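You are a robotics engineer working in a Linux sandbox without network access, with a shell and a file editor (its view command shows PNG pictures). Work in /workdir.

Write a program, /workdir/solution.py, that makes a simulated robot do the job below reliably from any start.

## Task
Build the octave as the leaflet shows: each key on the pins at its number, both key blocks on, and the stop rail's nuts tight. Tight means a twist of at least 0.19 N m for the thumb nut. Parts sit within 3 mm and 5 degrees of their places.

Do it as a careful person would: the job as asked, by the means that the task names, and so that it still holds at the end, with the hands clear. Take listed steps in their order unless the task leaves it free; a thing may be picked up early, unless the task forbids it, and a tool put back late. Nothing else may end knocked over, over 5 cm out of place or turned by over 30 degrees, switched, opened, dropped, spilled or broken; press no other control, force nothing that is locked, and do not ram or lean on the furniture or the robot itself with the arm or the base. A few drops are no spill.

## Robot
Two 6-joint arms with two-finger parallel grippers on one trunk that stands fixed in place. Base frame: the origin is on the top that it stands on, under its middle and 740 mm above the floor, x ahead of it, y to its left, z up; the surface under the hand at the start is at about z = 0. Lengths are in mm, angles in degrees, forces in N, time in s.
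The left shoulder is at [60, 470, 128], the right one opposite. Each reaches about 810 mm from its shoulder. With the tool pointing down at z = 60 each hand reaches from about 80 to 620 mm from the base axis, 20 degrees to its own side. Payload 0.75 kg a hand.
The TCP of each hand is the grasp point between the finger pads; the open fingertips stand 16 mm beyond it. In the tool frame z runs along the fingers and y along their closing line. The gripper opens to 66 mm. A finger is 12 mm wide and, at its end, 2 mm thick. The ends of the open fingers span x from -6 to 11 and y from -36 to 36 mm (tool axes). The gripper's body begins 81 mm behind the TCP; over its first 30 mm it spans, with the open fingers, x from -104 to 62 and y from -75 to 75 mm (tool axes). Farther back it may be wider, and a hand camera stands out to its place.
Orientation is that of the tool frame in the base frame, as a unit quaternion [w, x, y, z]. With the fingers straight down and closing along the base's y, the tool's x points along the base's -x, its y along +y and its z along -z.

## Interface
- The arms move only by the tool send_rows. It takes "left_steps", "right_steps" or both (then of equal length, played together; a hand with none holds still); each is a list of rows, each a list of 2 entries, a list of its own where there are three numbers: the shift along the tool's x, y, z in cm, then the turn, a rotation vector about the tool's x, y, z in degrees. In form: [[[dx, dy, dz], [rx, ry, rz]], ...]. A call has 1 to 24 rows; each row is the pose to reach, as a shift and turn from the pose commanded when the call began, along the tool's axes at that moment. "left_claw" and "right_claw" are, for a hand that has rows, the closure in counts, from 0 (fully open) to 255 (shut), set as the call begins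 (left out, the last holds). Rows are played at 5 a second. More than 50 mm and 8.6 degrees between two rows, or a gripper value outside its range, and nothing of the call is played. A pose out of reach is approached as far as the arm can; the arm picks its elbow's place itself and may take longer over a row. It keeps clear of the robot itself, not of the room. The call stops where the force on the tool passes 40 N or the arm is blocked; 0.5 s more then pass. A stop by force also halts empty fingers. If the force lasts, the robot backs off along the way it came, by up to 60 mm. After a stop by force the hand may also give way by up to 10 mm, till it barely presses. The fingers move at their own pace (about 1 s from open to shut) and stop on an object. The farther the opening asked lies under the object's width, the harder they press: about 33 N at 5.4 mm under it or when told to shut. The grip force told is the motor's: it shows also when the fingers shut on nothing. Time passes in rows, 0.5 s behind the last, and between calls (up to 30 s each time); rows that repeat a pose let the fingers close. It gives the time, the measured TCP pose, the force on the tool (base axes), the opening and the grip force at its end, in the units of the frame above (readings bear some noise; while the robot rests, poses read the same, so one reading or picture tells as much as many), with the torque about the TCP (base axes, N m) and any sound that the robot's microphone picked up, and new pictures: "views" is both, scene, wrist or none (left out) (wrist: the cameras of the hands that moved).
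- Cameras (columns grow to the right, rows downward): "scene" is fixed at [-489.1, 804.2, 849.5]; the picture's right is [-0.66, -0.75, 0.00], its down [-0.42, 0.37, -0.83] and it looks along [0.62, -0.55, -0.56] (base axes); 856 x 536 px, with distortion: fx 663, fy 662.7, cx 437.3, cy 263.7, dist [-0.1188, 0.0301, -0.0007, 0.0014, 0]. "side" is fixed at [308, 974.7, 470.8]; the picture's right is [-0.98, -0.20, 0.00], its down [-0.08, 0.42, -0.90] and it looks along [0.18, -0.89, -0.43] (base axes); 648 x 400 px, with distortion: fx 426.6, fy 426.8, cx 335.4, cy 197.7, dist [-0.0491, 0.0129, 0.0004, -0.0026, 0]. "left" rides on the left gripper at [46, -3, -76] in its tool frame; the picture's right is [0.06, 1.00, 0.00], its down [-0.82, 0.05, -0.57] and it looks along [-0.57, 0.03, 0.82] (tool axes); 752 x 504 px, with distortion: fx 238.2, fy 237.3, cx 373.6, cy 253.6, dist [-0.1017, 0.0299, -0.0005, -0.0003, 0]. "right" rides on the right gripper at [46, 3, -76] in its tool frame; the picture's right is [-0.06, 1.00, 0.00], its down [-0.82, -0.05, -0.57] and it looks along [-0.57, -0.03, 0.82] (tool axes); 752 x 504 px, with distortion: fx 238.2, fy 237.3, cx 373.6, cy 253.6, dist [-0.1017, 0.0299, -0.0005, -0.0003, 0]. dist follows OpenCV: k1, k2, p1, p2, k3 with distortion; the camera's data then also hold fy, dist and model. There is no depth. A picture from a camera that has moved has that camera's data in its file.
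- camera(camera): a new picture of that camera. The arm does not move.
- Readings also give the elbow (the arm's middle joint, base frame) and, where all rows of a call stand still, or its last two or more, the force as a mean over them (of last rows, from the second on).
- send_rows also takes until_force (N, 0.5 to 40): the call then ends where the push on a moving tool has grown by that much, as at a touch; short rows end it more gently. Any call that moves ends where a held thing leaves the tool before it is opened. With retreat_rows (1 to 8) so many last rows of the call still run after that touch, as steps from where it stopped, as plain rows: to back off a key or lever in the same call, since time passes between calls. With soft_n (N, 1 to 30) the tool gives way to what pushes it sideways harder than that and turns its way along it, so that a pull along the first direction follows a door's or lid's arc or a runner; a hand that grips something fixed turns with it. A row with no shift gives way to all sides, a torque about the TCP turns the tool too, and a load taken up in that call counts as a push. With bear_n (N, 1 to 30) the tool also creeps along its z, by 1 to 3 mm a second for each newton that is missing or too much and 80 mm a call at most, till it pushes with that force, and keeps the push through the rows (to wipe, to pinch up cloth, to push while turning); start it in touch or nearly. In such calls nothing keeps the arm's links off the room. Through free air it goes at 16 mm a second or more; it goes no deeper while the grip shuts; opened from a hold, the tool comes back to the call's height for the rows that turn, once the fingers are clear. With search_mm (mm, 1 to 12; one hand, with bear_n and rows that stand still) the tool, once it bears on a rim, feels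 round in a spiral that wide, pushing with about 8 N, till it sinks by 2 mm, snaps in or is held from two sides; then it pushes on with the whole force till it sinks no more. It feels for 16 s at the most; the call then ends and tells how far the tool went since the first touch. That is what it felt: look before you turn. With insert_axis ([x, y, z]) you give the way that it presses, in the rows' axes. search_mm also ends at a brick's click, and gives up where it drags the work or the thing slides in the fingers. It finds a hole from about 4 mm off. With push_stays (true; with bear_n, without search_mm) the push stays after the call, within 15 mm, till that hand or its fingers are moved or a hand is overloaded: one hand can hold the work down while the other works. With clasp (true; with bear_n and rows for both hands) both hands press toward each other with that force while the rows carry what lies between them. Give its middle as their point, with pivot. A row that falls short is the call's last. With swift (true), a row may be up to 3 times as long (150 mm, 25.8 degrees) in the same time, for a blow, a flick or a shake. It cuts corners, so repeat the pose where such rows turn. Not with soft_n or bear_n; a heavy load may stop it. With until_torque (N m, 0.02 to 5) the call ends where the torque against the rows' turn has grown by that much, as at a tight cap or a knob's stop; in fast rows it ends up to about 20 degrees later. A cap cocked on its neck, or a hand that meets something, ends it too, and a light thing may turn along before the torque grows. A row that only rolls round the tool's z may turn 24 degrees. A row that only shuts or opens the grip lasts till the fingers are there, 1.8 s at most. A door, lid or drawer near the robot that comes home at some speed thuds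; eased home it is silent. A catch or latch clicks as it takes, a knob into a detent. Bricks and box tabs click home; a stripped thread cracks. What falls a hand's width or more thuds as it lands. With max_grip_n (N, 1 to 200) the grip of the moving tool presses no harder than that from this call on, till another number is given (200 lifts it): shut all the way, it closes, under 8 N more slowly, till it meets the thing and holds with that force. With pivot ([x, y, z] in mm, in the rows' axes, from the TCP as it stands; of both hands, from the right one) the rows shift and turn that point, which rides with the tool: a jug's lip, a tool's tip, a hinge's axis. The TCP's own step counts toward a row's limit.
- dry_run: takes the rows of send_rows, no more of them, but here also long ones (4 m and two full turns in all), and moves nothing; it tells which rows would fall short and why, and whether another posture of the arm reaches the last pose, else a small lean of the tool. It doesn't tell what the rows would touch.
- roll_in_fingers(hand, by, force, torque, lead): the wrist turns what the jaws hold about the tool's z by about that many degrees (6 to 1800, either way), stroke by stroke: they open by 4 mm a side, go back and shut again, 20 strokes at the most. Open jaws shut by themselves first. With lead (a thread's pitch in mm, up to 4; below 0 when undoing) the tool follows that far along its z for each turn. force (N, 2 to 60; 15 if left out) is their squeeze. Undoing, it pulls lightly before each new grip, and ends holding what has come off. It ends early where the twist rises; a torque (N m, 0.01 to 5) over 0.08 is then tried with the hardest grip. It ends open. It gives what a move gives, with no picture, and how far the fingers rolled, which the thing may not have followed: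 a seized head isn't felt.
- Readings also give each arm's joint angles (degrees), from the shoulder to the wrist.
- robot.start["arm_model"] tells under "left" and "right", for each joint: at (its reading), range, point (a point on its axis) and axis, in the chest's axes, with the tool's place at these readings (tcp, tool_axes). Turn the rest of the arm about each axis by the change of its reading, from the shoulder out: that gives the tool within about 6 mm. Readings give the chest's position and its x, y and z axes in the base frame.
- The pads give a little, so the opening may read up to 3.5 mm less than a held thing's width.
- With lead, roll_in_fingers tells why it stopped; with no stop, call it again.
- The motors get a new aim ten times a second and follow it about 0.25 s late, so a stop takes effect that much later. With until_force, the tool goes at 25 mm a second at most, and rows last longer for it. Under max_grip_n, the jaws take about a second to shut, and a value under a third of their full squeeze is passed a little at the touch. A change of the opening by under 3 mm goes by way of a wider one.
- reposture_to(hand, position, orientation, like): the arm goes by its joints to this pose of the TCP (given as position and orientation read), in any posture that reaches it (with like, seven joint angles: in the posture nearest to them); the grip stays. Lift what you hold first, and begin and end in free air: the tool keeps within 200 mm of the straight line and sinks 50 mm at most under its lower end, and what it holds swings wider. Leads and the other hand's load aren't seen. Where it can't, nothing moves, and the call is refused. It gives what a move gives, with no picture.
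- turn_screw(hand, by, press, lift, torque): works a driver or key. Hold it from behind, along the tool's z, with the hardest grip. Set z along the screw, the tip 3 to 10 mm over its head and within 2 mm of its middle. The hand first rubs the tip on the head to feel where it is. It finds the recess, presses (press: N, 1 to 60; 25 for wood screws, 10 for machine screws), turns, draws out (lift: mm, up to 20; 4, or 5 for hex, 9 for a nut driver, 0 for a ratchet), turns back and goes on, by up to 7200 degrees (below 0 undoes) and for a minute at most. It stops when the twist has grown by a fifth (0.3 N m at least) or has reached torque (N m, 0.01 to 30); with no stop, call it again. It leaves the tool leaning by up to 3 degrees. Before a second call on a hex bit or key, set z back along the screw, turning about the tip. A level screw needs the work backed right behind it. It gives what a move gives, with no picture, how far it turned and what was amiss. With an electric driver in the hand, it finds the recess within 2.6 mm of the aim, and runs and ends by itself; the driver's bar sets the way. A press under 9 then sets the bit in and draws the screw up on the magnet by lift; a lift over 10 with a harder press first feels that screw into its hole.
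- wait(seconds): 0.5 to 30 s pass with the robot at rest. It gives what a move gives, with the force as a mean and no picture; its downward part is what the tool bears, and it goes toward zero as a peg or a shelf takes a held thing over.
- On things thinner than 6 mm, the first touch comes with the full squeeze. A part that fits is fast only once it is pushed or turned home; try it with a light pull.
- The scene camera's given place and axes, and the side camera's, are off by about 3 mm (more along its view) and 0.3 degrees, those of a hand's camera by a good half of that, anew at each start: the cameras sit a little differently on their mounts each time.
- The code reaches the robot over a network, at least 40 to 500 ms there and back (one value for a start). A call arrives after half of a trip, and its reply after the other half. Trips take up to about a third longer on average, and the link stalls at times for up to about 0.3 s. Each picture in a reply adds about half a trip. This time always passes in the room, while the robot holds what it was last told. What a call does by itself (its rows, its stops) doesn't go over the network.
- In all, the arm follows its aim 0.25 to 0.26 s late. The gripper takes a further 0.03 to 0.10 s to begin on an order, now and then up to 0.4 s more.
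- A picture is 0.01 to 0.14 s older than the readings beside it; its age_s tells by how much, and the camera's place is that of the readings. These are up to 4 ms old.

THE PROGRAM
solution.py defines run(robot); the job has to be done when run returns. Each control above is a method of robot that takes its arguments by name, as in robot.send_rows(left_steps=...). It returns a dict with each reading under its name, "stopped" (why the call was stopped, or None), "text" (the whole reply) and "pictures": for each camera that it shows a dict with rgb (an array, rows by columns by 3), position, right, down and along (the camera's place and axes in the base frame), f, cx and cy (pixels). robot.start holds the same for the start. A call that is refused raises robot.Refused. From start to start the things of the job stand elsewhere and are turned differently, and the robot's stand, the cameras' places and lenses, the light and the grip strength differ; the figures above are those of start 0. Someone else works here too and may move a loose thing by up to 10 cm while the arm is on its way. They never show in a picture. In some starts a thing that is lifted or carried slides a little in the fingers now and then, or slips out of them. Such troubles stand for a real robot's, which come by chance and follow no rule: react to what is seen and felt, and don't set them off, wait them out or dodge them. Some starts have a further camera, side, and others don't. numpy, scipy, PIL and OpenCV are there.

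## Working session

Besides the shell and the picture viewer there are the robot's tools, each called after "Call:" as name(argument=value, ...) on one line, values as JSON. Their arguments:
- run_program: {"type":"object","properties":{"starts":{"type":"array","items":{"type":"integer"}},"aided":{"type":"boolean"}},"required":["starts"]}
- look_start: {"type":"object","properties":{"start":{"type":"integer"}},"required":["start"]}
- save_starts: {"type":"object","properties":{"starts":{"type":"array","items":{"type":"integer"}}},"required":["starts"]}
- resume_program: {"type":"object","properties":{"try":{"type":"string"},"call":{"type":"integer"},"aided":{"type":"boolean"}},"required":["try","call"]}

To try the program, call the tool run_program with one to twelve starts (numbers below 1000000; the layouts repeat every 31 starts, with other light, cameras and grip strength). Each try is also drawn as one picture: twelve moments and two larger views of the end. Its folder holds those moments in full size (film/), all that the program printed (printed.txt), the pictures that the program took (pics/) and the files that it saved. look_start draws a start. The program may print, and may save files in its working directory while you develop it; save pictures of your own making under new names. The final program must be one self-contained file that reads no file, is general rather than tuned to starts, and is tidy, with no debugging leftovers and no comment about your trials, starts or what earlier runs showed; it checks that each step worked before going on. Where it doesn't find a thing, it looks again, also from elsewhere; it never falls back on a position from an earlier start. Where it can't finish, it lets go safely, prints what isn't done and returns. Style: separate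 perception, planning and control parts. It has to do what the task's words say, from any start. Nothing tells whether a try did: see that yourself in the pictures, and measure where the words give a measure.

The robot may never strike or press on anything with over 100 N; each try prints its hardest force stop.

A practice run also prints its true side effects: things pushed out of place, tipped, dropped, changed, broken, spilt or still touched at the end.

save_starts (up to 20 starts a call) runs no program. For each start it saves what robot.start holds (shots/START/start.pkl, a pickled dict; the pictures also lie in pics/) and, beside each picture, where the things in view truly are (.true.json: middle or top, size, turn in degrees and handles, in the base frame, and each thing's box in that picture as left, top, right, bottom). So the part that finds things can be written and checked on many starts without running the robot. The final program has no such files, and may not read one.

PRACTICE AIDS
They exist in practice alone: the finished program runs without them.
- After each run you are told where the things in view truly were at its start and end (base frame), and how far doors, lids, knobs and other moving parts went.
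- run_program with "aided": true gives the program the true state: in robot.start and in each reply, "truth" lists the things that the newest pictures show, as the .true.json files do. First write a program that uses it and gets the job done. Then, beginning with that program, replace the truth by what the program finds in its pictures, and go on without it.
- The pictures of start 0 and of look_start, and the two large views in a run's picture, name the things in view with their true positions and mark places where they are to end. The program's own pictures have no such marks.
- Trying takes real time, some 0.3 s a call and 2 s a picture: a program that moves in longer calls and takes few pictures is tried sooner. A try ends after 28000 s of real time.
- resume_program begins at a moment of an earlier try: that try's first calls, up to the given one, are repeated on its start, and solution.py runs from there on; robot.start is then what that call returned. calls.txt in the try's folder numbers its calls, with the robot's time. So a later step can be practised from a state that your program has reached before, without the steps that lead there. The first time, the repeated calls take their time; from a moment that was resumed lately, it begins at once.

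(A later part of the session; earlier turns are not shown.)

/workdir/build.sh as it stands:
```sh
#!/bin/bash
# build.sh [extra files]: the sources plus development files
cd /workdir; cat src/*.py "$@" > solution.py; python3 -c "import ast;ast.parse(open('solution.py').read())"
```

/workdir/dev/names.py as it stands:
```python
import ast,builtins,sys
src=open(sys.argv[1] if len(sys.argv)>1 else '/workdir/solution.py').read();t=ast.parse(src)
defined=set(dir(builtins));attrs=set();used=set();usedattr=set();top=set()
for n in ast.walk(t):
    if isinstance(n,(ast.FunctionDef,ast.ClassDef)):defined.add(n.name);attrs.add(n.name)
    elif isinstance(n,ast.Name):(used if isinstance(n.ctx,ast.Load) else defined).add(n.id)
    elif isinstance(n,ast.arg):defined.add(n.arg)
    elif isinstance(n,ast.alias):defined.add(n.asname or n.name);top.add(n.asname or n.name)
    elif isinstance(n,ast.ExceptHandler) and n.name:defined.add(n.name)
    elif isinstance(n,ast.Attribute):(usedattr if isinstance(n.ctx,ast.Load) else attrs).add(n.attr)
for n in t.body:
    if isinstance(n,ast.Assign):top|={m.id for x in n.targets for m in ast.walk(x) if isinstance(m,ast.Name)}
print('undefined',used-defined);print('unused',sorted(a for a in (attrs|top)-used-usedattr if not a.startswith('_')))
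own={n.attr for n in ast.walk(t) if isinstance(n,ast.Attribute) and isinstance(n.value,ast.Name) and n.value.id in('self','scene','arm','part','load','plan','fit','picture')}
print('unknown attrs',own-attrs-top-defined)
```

```bash
cd /workdir; cat src/50_arm.py
```

```text
# ----------------------------------------------------------------------------
# Control: one arm
# ----------------------------------------------------------------------------

JOINTS = [0, 1, 3, 4, 5, 6]
STRETCH_LIMIT = 594.0
FULL_OPENING, FULL_GRIP = 66.0, 200.0
WALL_CLEARANCE = 60.0

# The robot keeps these points of the hand (tool axes) away from the cylinders (radius, top) of the arm's base.
HAND_POINTS = np.array([(x, sign * y, z) for sign in (1, -1) for x, y, z in (
    (0, 28, -9), (13, 42, -55), (-13, 42, -55), (37, 0, -92), (-87, 11, -116), (1, 63, -93), (0, 35, -200))])
BASE_CYLINDERS = np.array([(107.0, 88.0), (30.0, 169.0)])
BASE_CLEARANCE = 17.0


class Trouble(Exception):
    """A step did not work."""


class OutOfReach(Trouble):
    """The arm does not get to a pose."""


class Kinematics:
    """The chain of joints, angles in degrees."""

    def __init__(self, model, chest):
        self.home = np.array(model["at"])[JOINTS]
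        self.limits = np.array(model["range"])[JOINTS]
        self.points = np.array(model["point"])[JOINTS] + chest
        self.axes = unit(np.array(model["axis"])[JOINTS])
        self.home_tool = pose(nearest_rotation(np.array(model["tool_axes"]).T), np.array(model["tcp"]) + chest)
        self.shoulder = self.points[1]
        self.wrist = apply(inv(self.home_tool), self.points[4])

    def chain(self, joints):
        """The tool's pose, and each joint's axis and a point on it."""
        link, axes, points = np.eye(4), [], []
        for axis, point, angle in zip(self.axes, self.points, np.radians(joints - self.home)):
            axes.append(link[:3, :3] @ axis)
            points.append(apply(link, point))
            rotation = rotation_of(axis * angle)
            link = link @ pose(rotation, point - rotation @ point)
        return link @ self.home_tool, np.array(axes), np.array(points)

    def forward(self, joints):
        return self.chain(joints)[0]

    def inverse(self, goal, joints):
        """The joint angles for the goal that are near the given ones, or None."""
        for _ in range(40):
            tool, axes, points = self.chain(joints)
            error = np.r_[(goal[:3, 3] - tool[:3, 3]) / 200, rotation_vector(goal @ inv(tool))]
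            if norm(error) < 1e-6:
                return joints
            slopes = np.r_[np.cross(axes, tool[:3, 3] - points).T / 200, axes.T]
            step = np.degrees(np.linalg.solve(slopes.T @ slopes + 1e-6 * np.eye(6), slopes.T @ error))
            joints = joints + step * min(1.0, 20 / np.abs(step).max())
        return None

    def solve(self, goal):
        """The joint angles for the goal with the elbow up and the wrist not flipped, or None."""
        def heading(point):
            return np.degrees(np.arctan2(*(point - self.shoulder)[1::-1]))
        swing = wrapped(heading(apply(goal, self.wrist)) - heading(self.points[4]))
        joints = np.array([self.home[0] + swing * np.sign(self.axes[0, 2]), 10, 80, 0, 90, 0])
        tool, axes, _ = self.chain(joints)
        joints[5] = rotation_vector(goal @ inv(tool)) @ axes[5] * 180 / np.pi
        joints = self.inverse(goal, joints)
        return None if joints is None else wrapped(joints)

    def stretch(self, tool):
        return norm(apply(tool, self.wrist) - self.shoulder)

    def upper_arm(self, joints):
        """The elbow, and the bend of the upper arm that stands out behind it."""
        _, axes, points = self.chain(joints)
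        reach = points[2] - points[1]
        return np.array([points[2], points[2] - 0.04 * reach - 0.19 * np.cross(axes[1], reach)])

    def base_gap(self, tool):
        """How far the hand is from the arm's own base."""
        points = apply(tool, HAND_POINTS)
        place = np.c_[norm(points[:, :2] - self.shoulder[:2], axis=1), points[:, 2]]
        beyond = place[:, None] - BASE_CYLINDERS
        return (norm(beyond.clip(0), axis=2) + beyond.max(2).clip(None, 0)).min()

    def gravity(self, joints):
        """Roughly the torque of the arm's weight about each joint, in N m."""
        tool, axes, points = self.chain(joints)
        weights = ((1, (points[1] + points[2]) / 2, 8.0), (2, (points[2] + points[4]) / 2, 9.0),
                   (5, (points[4] + tool[:3, 3]) / 2, 8.0))
        return np.array([sum(force * np.cross(centre - points[j], -UP) @ axes[j]
                             for link, centre, force in weights if link >= j) for j in range(6)]) / 1000


class Friction:
    """By how many degrees each joint's command has to lead it: a sag under the arm's weight,
    and half a dead band in the direction of travel. Both are learnt from the moves."""

    def __init__(self):
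        self.values = np.array([[0, 0, 0.16, 0], [-0.07, -0.175, 0.45, 0.1], [0.08, -0.13, 0.21, 0.065],
                                [0, -0.2, 0.12, 0], [0.03, -0.2, 0.22, 0], [0, 0, 0.17, 0]])
        self.doubt = np.array([np.diag(np.square([0.15, 0.05, 0.15, 0.05])) for _ in range(6)])

    @staticmethod
    def _terms(gravity, direction):
        return np.c_[np.ones(6), gravity, direction, direction * np.abs(gravity)]

    def lead(self, gravity, direction):
        return (self._terms(gravity, direction) * self.values).sum(1)

    def learn(self, gravity, direction, shortfall):
        terms = self._terms(gravity, direction)
        for j in np.flatnonzero(np.abs(direction) > 0.9):
            self.doubt[j] += np.diag(np.square([0.02, 0.002, 0.01, 0.002]))
            gain = self.doubt[j] @ terms[j] / (terms[j] @ self.doubt[j] @ terms[j] + 0.12 ** 2)
            self.values[j] += gain * np.clip(shortfall[j], -0.6, 0.6)
            self.doubt[j] -= np.outer(gain, terms[j] @ self.doubt[j])


class Arm:
    """Moves one hand to true poses. The joint readings are off by constant offsets."""

    def __init__(self, link, side, walls):
        start = link.robot.start
        self.link, self.side, self.walls = link, side, walls
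        self.kinematics = Kinematics(start["arm_model"][side], np.array(start["chest position"]))
        self.friction = Friction()
        self.offsets = np.zeros(6)
        self.given_mount = inv(self.read_pose()) @ camera_pose(start["pictures"][side])
        self.mount = self.given_mount
        self.aim = None
        self.base_clearance = BASE_CLEARANCE
        self.outward = 1 if side == "left" else -1

    def reading(self, name):
        return self.link.readings[f"{self.side}_{name}"]

    def read_pose(self):
        w, x, y, z = self.reading("orientation")
        return pose(Rotation.from_quat([x, y, z, w]).as_matrix(), self.reading("position"))

    def read_joints(self):
        rough = np.array(self.reading("joint angles"))[JOINTS]
        exact = self.kinematics.inverse(self.read_pose(), rough)
        return rough if exact is None or np.abs(exact - rough).max() > 1 else exact

    def tool(self):
        return self.kinematics.forward(self.read_joints() + self.offsets)

    def opening(self):
        return self.reading("grip_width")

    def look(self):
        data = self.link.picture(self.side)
        return self.picture_from(data, self.read_joints(), self.opening())

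    def picture_from(self, data, joints, opening):
        tool = self.kinematics.forward(joints + self.offsets)
        picture = Picture(data, tool @ self.mount, finger_shape(round(opening)).body(tool))
        picture.tool, picture.source = tool, (data, joints, opening)
        return picture

    def route(self, goals, speed, joints=None):
        """Joint angles, one set a row, along straight lines through the goals; None if out of reach."""
        joints = self.read_joints() + self.offsets if joints is None else joints
        rows = [joints]
        for goal in goals:
            legs = (self._leg(rows[-1], goal, speed, way) for way in (0, 1))
            leg = next((leg for leg in legs if leg), None)
            if leg is None:
                return None
            rows += leg
        return np.array(rows)

    def _leg(self, joints, goal, speed, long_way):
        start = self.kinematics.forward(joints)
        heading = wrapped(yaw_of(goal[:, [1]]) - yaw_of(start[:, [1]]))
        heading -= 360 * np.sign(heading) * long_way
        rest = rotation_vector(inv(turn("z", heading) @ start) @ goal)
        travel = goal[:3, 3] - start[:3, 3]
        count = max(norm(travel) / (0.2 * speed), (abs(heading) + np.degrees(norm(rest))) / min(6.5, 0.06 * speed))
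        ramp = 3 if count > 3 and speed > 80 else 1
        pace = np.convolve(np.ones(max(1, int(np.ceil(count)))), np.ones(ramp))
        rows, least = [], min(1.5, self.slack(joints) - 0.5)
        for part in np.cumsum(pace) / pace.sum():
            rotation = (turn("z", heading * part) @ start)[:3, :3] @ rotation_of(rest * part)
            joints = self.kinematics.inverse(pose(rotation, start[:3, 3] + travel * part), joints)
            if joints is None or self.slack(joints) < least:
                return None
            rows.append(joints)
        return rows

    def slack(self, joints):
        """How far the joints stay from their limits, elbow and wrist from being straight, and the arm
        from the wall and from its own base; 3 mm count as a degree."""
        read = joints - self.offsets
        low, high = self.kinematics.limits.T
        return min(*(read - low), *(high - read), read[2] - 12, read[4] - 10, self._room(joints) / 3)

    def _room(self, joints):
        wall = self.kinematics.upper_arm(joints)[:, 1].min() - self.walls.right - WALL_CLEARANCE
        base = self.kinematics.base_gap(self.kinematics.forward(joints - self.offsets)) - self.base_clearance
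        return min(wall, base)

    def ease(self, goal, lift=0.0):
        """The least slack at the goal and so far above it; 0 if the hand does not get there."""
        lifted = shift(z=lift) @ goal
        low = self.kinematics.solve(goal) if self.kinematics.stretch(lifted) <= STRETCH_LIMIT else None
        high = None if low is None else self.kinematics.inverse(lifted, low)
        return 0.0 if high is None else min(self.slack(low), self.slack(high) + 1)

    def within_reach(self, goal):
        """The goal, moved level toward the shoulder or away from it as far as needed to be within reach."""
        out = apply(goal, self.kinematics.wrist) - self.kinematics.shoulder
        excess = norm(out[:2]) - np.sqrt((STRETCH_LIMIT - 2) ** 2 - out[2] ** 2)
        if excess > 0:
            return shift(*(-excess * unit(out[:2]))) @ goal
        for push in range(0, 300, 10):
            moved = shift(*(push * unit(out[:2]))) @ goal
            joints = self.kinematics.solve(moved)
            if joints is not None and self._room(joints) > 18:
                return moved
        return goal

    def move(self, *goals, speed=160.0, opening=None, contact=False, settle=True, **options):
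        """Go through the goals. With settle, the joints are left at rest in the middle of their
        dead bands, where they do not creep. With contact, the hand may be held back."""
        self.resume()
        route = self.route(goals, speed)
        if route is None:
            raise OutOfReach(f"the {self.side} hand cannot reach {goals[-1][:3, 3].round()}")
        direction = np.clip(np.diff(route, axis=0) * len(route) / 0.1, -1, 1)
        gravity = [self.kinematics.gravity(joints) for joints in route]
        plan = [(0, 0.9 * direction[0])] + [(i + 1, way) for i, way in enumerate(direction)]
        plan += [plan[-1]] * 2 + [(len(route) - 1, np.zeros(6))] if settle else []
        rows = [route[i] - self.offsets + self.friction.lead(gravity[i], way) for i, way in plan]
        stopped = self.play([self.kinematics.forward(joints) for joints in rows], opening, **options)
        if settle and not (contact or stopped):
            self.friction.learn(gravity[-1], direction[-1], route[-1] - self.offsets - self.read_joints())
        if stopped and ("out of reach" in stopped or "robot's body" in stopped):
            raise OutOfReach(stopped)
        if stopped and not contact:
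            raise Trouble(f"the {self.side} hand was stopped: {stopped}")
        return stopped

    def play(self, aims, opening=None, **options):
        """Send commanded poses as rows; returns why the robot stopped, if it did."""
        if opening is not None:
            options[f"{self.side}_claw"] = int(np.clip(round(255 * (1 - opening / FULL_OPENING)), 0, 255))
        aims = self._within_row_limits(aims)
        for first in range(0, len(aims), 24):
            chunk = aims[first:first + 24]
            stopped = self._send([to_twist(inv(self.aim) @ aim) for aim in chunk], options)
            if stopped:
                return stopped
        return None

    def _send(self, twists, options):
        rows = [[(twist[:3] / 10).tolist(), twist[3:].tolist()] for twist in twists]
        reply = self.link.call("send_rows", **{f"{self.side}_steps": rows}, **options)
        stopped = reply["stopped"] or next((name for name in reply if "out of reach" in name), None)
        if stopped and "robot's body" in reply["text"]:
            self.base_clearance += 5
        self.aim = None if stopped else self.aim @ from_twist(twists[-1])
        return stopped

    def _within_row_limits(self, aims):
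        rows = [self.aim]
        for aim in aims:
            last = rows[-1]
            step = to_twist(inv(last) @ aim)
            count = int(max(norm(step[:3]) / 48, norm(step[3:]) / 8.2)) + 1
            rows += [last @ from_twist(step * (i + 1) / count) for i in range(count)]
        return rows[1:]

    def resume(self):
        """If the commanded pose is not known, command the one at which the arm stands."""
        if self.aim is not None:
            return
        joints = self.read_joints()
        aim = self.kinematics.forward(joints + self.friction.lead(self.kinematics.gravity(joints), np.zeros(6)))
        x, y, z, w = Rotation.from_matrix(aim[:3, :3]).as_quat()
        self.link.call("reposture_to", hand=self.side, position=aim[:3, 3].tolist(), orientation=[w, x, y, z],
                       like=self.reading("joint angles"))
        self.aim = aim

    def grip(self, opening, force=FULL_GRIP):
        self.resume()
        self.play([self.aim] * 4, opening, max_grip_n=force)
        return self.opening()

    def wrist(self):
        """The wrist's roll; it grows as the hand turns clockwise, seen from behind."""
        return self.read_joints()[5] * np.sign(self.kinematics.axes[5] @ self.kinematics.home_tool[:3, 2])

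    def roll(self, degrees, step=22.0, **options):
        """Turn the hand about its own axis; returns whether that ended at the torque given as until_torque."""
        self.resume()
        count = int(abs(degrees) / step) + 1
        stopped = self._send([np.eye(6)[5] * degrees * min(1.0, (i + 1) / count) for i in range(count + 2)], options)
        if stopped and "torque" not in stopped:
            raise Trouble(f"the {self.side} hand was stopped: {stopped}")
        return bool(stopped)


class Link:
    """The connection to the robot; it keeps the latest readings."""

    def __init__(self, robot):
        self.robot = robot
        self.readings = robot.start

    def call(self, name, **arguments):
        try:
            self.readings = getattr(self.robot, name)(**arguments)
        except self.robot.Refused as refusal:
            raise Trouble(f"{name} was refused: {refusal}") from refusal
        return self.readings

    def picture(self, camera):
        return self.robot.camera(camera=camera)["pictures"][camera]


def camera_pose(data):
    return pose(nearest_rotation(np.c_[data["right"], data["down"], data["along"]]), data["position"])
```

```bash
cd /workdir; cat src/60_job.py
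```

```text
# ----------------------------------------------------------------------------
# Control: the job
# ----------------------------------------------------------------------------

ATTEMPTS = 6
STROKE, RUN_DOWN_STROKES = 240.0, 18
SNUG, TIGHT = 0.1, (0.3, 0.3, 0.25, 0.22, 0.2)
LIGHT_GRIP = 18.0


class Builder:
    """Builds the octave part by part, checking each step in the hands' pictures."""

    def __init__(self, robot):
        self.link = Link(robot)
        walls = Walls()
        self.arms = [Arm(self.link, side, walls) for side in ("left", "right")]
        self.scene = Scene([arm.kinematics.shoulder for arm in self.arms], walls)
        self.active = None
        self.load = None

    def run(self):
        self.calibrate()
        for arm in self.arms[::-1]:
            self.search(arm, viewpoints(arm), [part for part in self.scene.parts if part.side == arm.side])
        for part in self.scene.parts:
            self.build(part)
        self.park()

    # -- getting about

    def use(self, arm):
        """Make room for this arm."""
        if self.active not in (None, arm):
            self.park()
        self.active = arm

    def park(self):
        arm, self.active = self.active, None
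        if arm:
            self.travel(arm, hand_pose(330, arm.outward * 400, 210))

    def travel(self, arm, goal, **options):
        arm.move(*plan_way(self.scene, arm, goal, self.load), speed=160.0 if self.load else 220.0, **options)

    def looks_from(self, arm, views):
        """A picture from each of the views that the hand gets to."""
        for view in views:
            self.use(arm)
            try:
                self.travel(arm, arm.within_reach(view), opening=FULL_OPENING)
            except Trouble as trouble:
                print(f"A view is left out: {trouble}")
                continue
            yield arm.look()

    # -- looking

    def calibrate(self):
        scene = self.scene
        data = self.link.robot.start["pictures"]["scene"]
        places = grid_around(370, 0, np.arange(-15, 16, 3.0), 150, 6)
        scene.frame = best_places(FRAME, [Picture(data, camera_pose(data))], places, 2, 1)[0]
        sightings = []
        for arm in self.arms:
            for picture in self.looks_from(arm, (scene.frame @ view for view in calibration_views(arm))):
                fit = fit_shape(FRAME, [picture], scene.frame, FREE, (12, 8, 5, 3, 2, 1.5))
                if not fit.good(60, 0.75):
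                    yaws = yaw_of(scene.frame) + np.arange(-15, 16, 3.0)
                    fit = search_frame(FRAME, picture, scene.frame[:2, 3], 90, yaws, FREE)
                if fit.good(60, 0.7):
                    sightings.append(Sighting(arm, picture, fit))
                    scene.frame, _ = calibrate(self.arms, sightings, scene.frame)

    def search(self, arm, views, parts):
        """Look from one view after the other till the parts are found."""
        hints, examined = [], []
        for picture in self.looks_from(arm, takewhile(lambda _: any(part.pose is None for part in parts), views)):
            hints += self.scene.discover(picture)
            for shape, place in hints:
                if all(norm(place[:2, 3] - other[:2, 3]) > 20 for other in examined) and self.examine(arm, shape, place):
                    examined.append(place)

    def examine(self, arm, shape, place):
        """Look closer at what may be a part; returns whether the hand got a view of it."""
        pictures = []
        for picture in islice(self.looks_from(arm, close_views(self.scene, arm, shape, place)), 4):
            pictures.append(picture)
            if self.scene.examine(shape, place, pictures):
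                break
        return bool(pictures)

    def locate(self, part):
        """Look round, nearest first, till the part is found."""
        on_left = part.side == "left" if part.last_seen is None else part.last_seen[1, 3] > self.scene.frame[1, 3]
        for arm in self.arms if on_left else self.arms[::-1]:
            self.search(arm, viewpoints(arm, part.last_seen), [part])
        if part.pose is None:
            raise Trouble(f"{part.name} was not found")

    def observe_load(self):
        """One picture of the held part and the frame; returns the part's pose in the frame."""
        load, scene = self.load, self.scene
        picture = load.arm.look()
        if load.arm.opening() < load.part.width - 5 or not scene.track_load(load, picture):
            raise Trouble(f"{load.part.name} is not in the hand")
        held = picture.tool @ load.in_hand
        if not scene.find_frame(picture, load.part.shape.body(held)):
            raise Trouble("the frame is not in sight")
        return inv(scene.frame) @ held

    # -- the steps

    def build(self, part):
        for _ in range(ATTEMPTS):
            try:
                if part.seat is None:
                    self.bring(part)
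                if part.seat is not None:
                    if part.shape is NUT:
                        self.tighten(part)
                    return self.check_seat(part)
            except Trouble as trouble:
                print(f"{part.name}: {trouble}")
                self.recover(part)
        raise Trouble(f"{part.name} could not be put on")

    def bring(self, part):
        """Put the part on its seat or, if no hand can do that in one go, where it is better to be had."""
        self.locate(part)
        plan = plan_move(self.scene, self.arms, part)
        if plan is None:
            raise Trouble("it is out of reach")
        try:
            self.carry_out(plan, part)
        except OutOfReach:
            target = plan.spot if plan.seat is None else self.scene.frame @ plan.seat
            part.dead_ends += [plan.source @ plan.grip, target @ plan.grip]
            raise

    def carry_out(self, plan, part):
        part.pose = plan.source
        self.use(plan.arm)
        self.grasp(plan.arm, part, plan.grip)
        if plan.slide:
            return self.put_down(plan.spot)
        self.take_up()
        if plan.seat is None:
            self.set_down(plan.spot)
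        else:
            self.seat(plan.seat)

    def recover(self, part):
        """After a failed step, lay down what the hand still holds and lift it clear."""
        arm, load = self.active, self.load
        if load and arm.opening() > part.width - 5:
            self.lift(arm, 50)
            if self.scene.track_load(load, arm.look()):
                return self.set_down(levelled(part.last_seen, max(0.0, part.last_seen[2, 3])))
        if load:
            part.last_seen = levelled(arm.tool() @ load.in_hand)
        if part.pose is not None and not self.scene.on_frame(part.pose[:3, 3]):
            part.pose = None
        self.load = None
        arm.grip(max(arm.opening(), part.width + RELEASE_CLEARANCE))
        self.lift(arm, 50)

    def lift(self, arm, height):
        tool = arm.tool()
        arm.move(arm.within_reach(shift(z=height / 2) @ tool), arm.within_reach(shift(z=height) @ tool), speed=100)

    def grasp(self, arm, part, grip):
        opening = part.width + PICK_CLEARANCE
        self.travel(arm, shift(z=PICK_HOVER) @ part.pose @ grip, opening=opening)
        for _ in range(3):
            before = part.pose
            if not self.scene.track(part, arm.look()):
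                raise Trouble("it is not where it was seen")
            if norm(apply(part.pose, grip[:3, 3]) - apply(before, grip[:3, 3])) < 4:
                break
            arm.move(shift(z=PICK_HOVER) @ part.pose @ grip)
        arm.move(part.pose @ grip, speed=60)
        if abs(arm.grip(0) - part.width) > 4.5:
            raise Trouble("the fingers did not close on it")
        self.load = Load(arm, part, inv(arm.tool()) @ part.pose)
        self.load.in_hand[1, 3] = inv(grip)[1, 3]
        part.pose = None

    def take_up(self):
        arm = self.load.arm
        arm.move(shift(z=PICK_HOVER) @ arm.tool(), speed=80)
        if not self.scene.track_load(self.load, arm.look()):
            raise Trouble("it is not in the hand")

    def set_down(self, spot):
        load = self.load
        self.travel(load.arm, load.tool_for(shift(z=20) @ spot))
        self.scene.track_load(load, load.arm.look())
        self.put_down(spot)

    def put_down(self, spot):
        """Bring the held part straight to a spot on the table, and leave it there."""
        arm, part = self.load.arm, self.load.part
        arm.move(self.load.tool_for(shift(z=0.5) @ spot), speed=40, contact=True)
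        self.let_go(part.width + PICK_CLEARANCE)
        part.seen_at(spot)
        arm.move(shift(z=PICK_HOVER) @ arm.tool(), speed=80)

    def let_go(self, opening):
        self.load.arm.grip(opening)
        self.load = None

    def align(self, seat, height):
        """Bring the held part right over its seat, at this height."""
        load = self.load
        target = over_seat(load.part, seat, height)
        for attempt in range(10):
            load.arm.move(load.tool_for(self.scene.frame @ target), speed=50)
            error = to_twist(inv(target) @ self.observe_load())
            if (np.abs(error[[0, 1, 5]]) < load.part.play * (1 + 0.1 * attempt)).all() and norm(error[3:5]) < 0.8:
                return
        raise Trouble("it could not be aligned with its pins")

    def lower(self, seat, height, way=()):
        """Lower the held part to this height over its seat, by the given way or else straight;
        returns whether it got there."""
        load = self.load
        target = over_seat(load.part, seat, height)
        goals = [load.tool_for(self.scene.frame @ step) for step in (*way, target)]
        load.arm.move(*goals, speed=30, contact=True)
        error = to_twist(inv(target) @ self.observe_load())
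        return error[2] < 3.0 and norm(error[3:5]) < 1.5

    def seat(self, seat):
        load, scene = self.load, self.scene
        arm, part = load.arm, load.part
        clear = max(part.entry + 12, STUD_TOP + 6 - seat[2, 3])
        self.travel(arm, arm.within_reach(load.tool_for(scene.frame @ shift(z=clear) @ seat)))
        self.observe_load()
        if part.shape is BLOCK:
            self.align(seat, 44)
        for attempt in range(5):
            self.align(seat, part.entry + 3.5)
            first, *further = stages(scene, part, seat, inv(load.in_hand))
            seek = attempt > 0 or part.shape in (RAIL, NUT)
            way = seeking_way(part, seat, part.entry + 1, part.entry - 5) if seek else ()
            if self.lower(seat, first, way) and all(self.lower(seat, height) for height in further):
                if part.shape is NUT:
                    arm.roll(np.clip(STROKE / 2 - arm.wrist(), 0, STROKE), 11, until_torque=SNUG)
                self.let_go(part.width + RELEASE_CLEARANCE)
                return scene.set_seat(part, seat)
        raise Trouble("it does not go onto its pins")

    def tighten(self, nut):
        """Run the nut down with a light grip till it is snug, and turn it tight with the hardest one."""
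        for _ in range(RUN_DOWN_STROKES):
            if self.stroke(nut, STROKE, 11, SNUG, LIGHT_GRIP):
                if any(self.stroke(nut, 110 * torque + 3, 3, torque, FULL_GRIP) for torque in TIGHT):
                    return self.active.grip(nut.width + 10)
        raise Trouble("it does not get tight")

    def stroke(self, nut, degrees, step, torque, force):
        """Take the nut anew and turn it on; returns whether the twist reached that torque."""
        arm, scene = self.active, self.scene
        arm.grip(nut.width + 10)
        arm.roll(-STROKE / 2 - arm.wrist())
        placement = scene.find_seated(nut, [arm.look()])
        if placement is None:
            scene.set_seat(nut, None)
            raise Trouble("it is not on its stud")
        fingertips = max(placement[2, 3], NUT_SEAT) + 4.5
        arm.move(hand_pose(*placement[:2, 3], fingertips + 16, yaw_of(arm.tool()) + 180), speed=30)
        if abs(arm.grip(0, force) - nut.width) > 4.5:
            raise Trouble("the fingers did not close on it")
        return arm.roll(degrees, step, until_torque=torque)

    def check_seat(self, part):
        """Look at the part from where the hand let go and, unless that shows it in place, from the front too."""
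        arm, scene = self.active, self.scene
        self.lift(arm, 50)
        pictures, placement = [], None
        for picture in chain([arm.look()], self.looks_from(arm, inspection_views(scene, arm, part))):
            pictures.append(picture)
            placement = scene.find_seated(part, pictures)
            if scene.in_place(part, placement) and (part.shape is not RAIL or len(pictures) > 1):
                return
        scene.set_seat(part, None)
        if placement is not None:
            part.seen_at(placement)
        raise Trouble("it does not sit right")


def run(robot):
    try:
        Builder(robot).run()
    except Trouble as trouble:
        print(f"Not finished: {trouble}")
```

```bash
cd /workdir; cat dev/hooks.py dev/skip.py; ./build.sh dev/hooks.py dev/skip.py; python3 dev/names.py
```

```text
# ---- development hooks ----
import pickle as _pk, time as _time, traceback as _tb
np.set_printoptions(suppress=True,precision=2,linewidth=200)
_LOG=[];_N=[0];_T0=_time.time();_B=[None];_TR=open('trace.txt','w')
def _dump():_pk.dump(_LOG,open('log.pkl','wb'))
def note(kind,**kw):_LOG.append(dict(kind=kind,**kw))
def trace(*a):
    b=_B[0];print(f"[c{b.link.count} p{_N[0]-1} t{b.link.readings['t']:.0f}]",*a,file=_TR,flush=True)
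def _state():
    b=_B[0];s=b.scene
    return dict(frame=s.frame,parts=[(p.pose,p.last_seen,p.seat) for p in s.parts],walls=(s.walls.right,s.walls.back),load=b.load and (b.load.arm.side,s.parts.index(b.load.part),b.load.in_hand),
      arms=[(a.offsets,a.mount,a.given_mount,a.aim,a.friction.values.copy(),a.friction.doubt.copy()) for a in b.arms],active=b.active and b.active.side,call=b.link.count)
_pf=Arm.picture_from
def _picture_from(self,data,joints,opening):
    p=_pf(self,data,joints,opening)
    if '_id' not in data:
        data['_id']=_N[0];_N[0]+=1;fn=f"im{data['_id']:03d}_{self.side}.png";cv2.imwrite(fn,np.ascontiguousarray(data['rgb'][:,:,::-1]))
        note('pic',file=fn,id=data['_id'],side=self.side,data={k:v for k,v in data.items() if k not in('rgb','truth')},joints=joints,opening=opening,camera=p.camera,tool=p.tool,t=self.link.readings['t'],call=self.link.count,state=_state(),truth=self.link.truth)
    p.id=data['_id'];return p
Arm.picture_from=_picture_from
_call=Link.call;Link.count=0;Link.truth=None
def _c(self,name,**a):
    r=_call(self,name,**a);self.count+=1;note('call',name=name,args=a,n=self.count,reply={k:v for k,v in r.items() if k not in('pictures','truth')})
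    extra=[k for k in r if k not in('t','text','truth') and not k.startswith(('left_','right_','chest','stopped','pictures')) and 'allow a turn' not in k]
    if (r['stopped'] and 'torque grew' not in r['stopped']) or extra:trace('REPLY',name,r['stopped'],{k:r[k] for k in extra})
    return r
Link.call=_c
def _p(self,c):
    self.count+=1;r=self.robot.camera(camera=c);self.truth=r.get('truth');return r['pictures'][c]
Link.picture=_p
_learn=Friction.learn
def _l(self,g,d,s):
    note('lag',who=id(self),g=g,d=d,s=s,lead=self.lead(g,d));_learn(self,g,d,s)
Friction.learn=_l
_init=Builder.__init__
def _i(self,robot):_B[0]=self;note('start',start={k:robot.start[k] for k in('arm_model','chest position')});_init(self,robot)
Builder.__init__=_i
def _wrap(cls,name,before=None,after=None):
    f=getattr(cls,name) if cls else globals()[name]
    def g(*a,**k):
        if before:before(*a,**k)
        r=f(*a,**k)
        if after:after(r,*a,**k)
        return r
    setattr(cls,name,g) if cls else globals().__setitem__(name,g)
_LAST={}
_wrap(None,'best_fit',after=lambda r,*a,**k:_LAST.__setitem__('best',r))
_wrap(None,'fit_shape',after=lambda r,*a,**k:_LAST.__setitem__('fit',r))
_fs=lambda f:f"{f.seen}/{f.share:.2f}"
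_xy=lambda T:None if T is None else to_twist(T)[[0,1,2]].round(1).tolist()+[round(yaw_of(T),1)]
def _gd(g):
    tip=apply(g,(2.5,0,16));return f"x{tip[0]:.0f} z{tip[2]:.1f} cam{yaw_of(g):.0f} zdir{g[:3,2]}"
def _ck(b,part):
    trace('=====',part.name,_xy(part.pose));note('checkpoint',part=part.name,state=_state());_dump()
_wrap(Builder,'build',before=_ck)
_wrap(None,'plan_move',after=lambda r,*a:trace('plan',r and (r.arm.side,round(float(r.cost),1),_gd(r.grip),_xy(r.spot))))
_wrap(Scene,'track',after=lambda r,s,part,p:trace('track',r,_fs(_LAST['best']),_xy(_LAST['best'].pose)))
_wrap(Scene,'track_load',before=lambda s,l,p:_LAST.__setitem__('ih',l.in_hand),after=lambda r,s,l,p:trace('  load',r,_fs(_LAST['best']),'slid',to_twist(inv(_LAST['ih'])@l.in_hand),l.arm.opening()))
_wrap(Scene,'find_frame',before=lambda s,*a:_LAST.__setitem__('fr',s.frame),after=lambda r,s,*a:_LAST.__setitem__('ff',f"frame {r} {_fs(_LAST['fit'])} moved {to_twist(inv(_LAST['fr'])@s.frame)[[0,1,5]]}"))
def _ol(r,b):
    e=min((to_twist(inv(s)@r) for s in b.load.part.seats),key=lambda e:abs(e[5]));trace('  rel',e,_LAST['ff'],'F',b.load.arm.reading('ft_force'))
_wrap(Builder,'observe_load',after=_ol)
_wrap(Builder,'lower',after=lambda r,b,s,h,w=():trace('lowered',h,r,'wobbled' if w else ''))
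_wrap(Scene,'discover',before=lambda s,p:_LAST.__setitem__('miss',s.missing()),after=lambda r,s,p:trace('found',[(q.name,_xy(q.pose)) for q in _LAST['miss'] if q.pose is not None],round(s.walls.right),round(s.walls.back)))
_wrap(None,'calibrate',after=lambda r,arms,*a:trace('calib',_xy(r[0]),r[1][-6:],[x.offsets for x in arms]))
_wrap(Scene,'find_seated',after=lambda r,s,part,pics:trace('SEAT',part.name,len(pics),_fs(_LAST['best']),to_twist(inv(s.frame@part.seat)@_LAST['best'].pose),_LAST['ff']))
_wrap(Builder,'stroke',after=lambda r,b,n,d,st,tq,f:trace('stroke',tq,r,round(b.active.wrist()),b.active.opening(),b.active.reading('gripper_force'),b.active.reading('wrist_torque')[2]))
_wrap(None,'either_way',after=lambda r,sh,pics,*a:_LAST.__setitem__('ew',[(f.seen,round(float(f.share),2),round(float(end_share(f)),2),round(yaw_of(f.pose))) for f in r]))
_wrap(Scene,'examine',after=lambda r,s,sh,pl,pics:trace('examine','block' if sh is BLOCK else 'key',_xy(pl),r,_LAST.get('ew') if sh is BLOCK else ''))
_print=print
def print(*a,**k):
    if 'file' not in k:trace('PRINT',*a)
    _print(*a,**k)
_run=run
def run(robot):
    try:_run(robot)
    except Exception:trace(_tb.format_exc());raise
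    finally:trace('end, real',round(_time.time()-_T0));_dump()


# ---- experiment: carry on after failures; starts from 62 on skip the keys ----
import os as _os,re as _re
_m=_re.search(r'start(\d+)',_os.getcwd());_START=int(_m.group(1)) if _m else -1
ATTEMPTS=4
def _run2(self):
    trace('cwd',_os.getcwd())
    self.calibrate()
    for arm in self.arms[::-1]:
        self.search(arm, viewpoints(arm), [part for part in self.scene.parts if part.side == arm.side])
    fails=0
    for part in self.scene.parts[12 if _START>=900 else 0:]:
        try:self.build(part)
        except Trouble as t:
            print('GAVE UP',t);fails+=1
            if self.load or fails>2:return
    self.park()
Builder.run=_run2
undefined set()
unused []
unknown attrs set()
```

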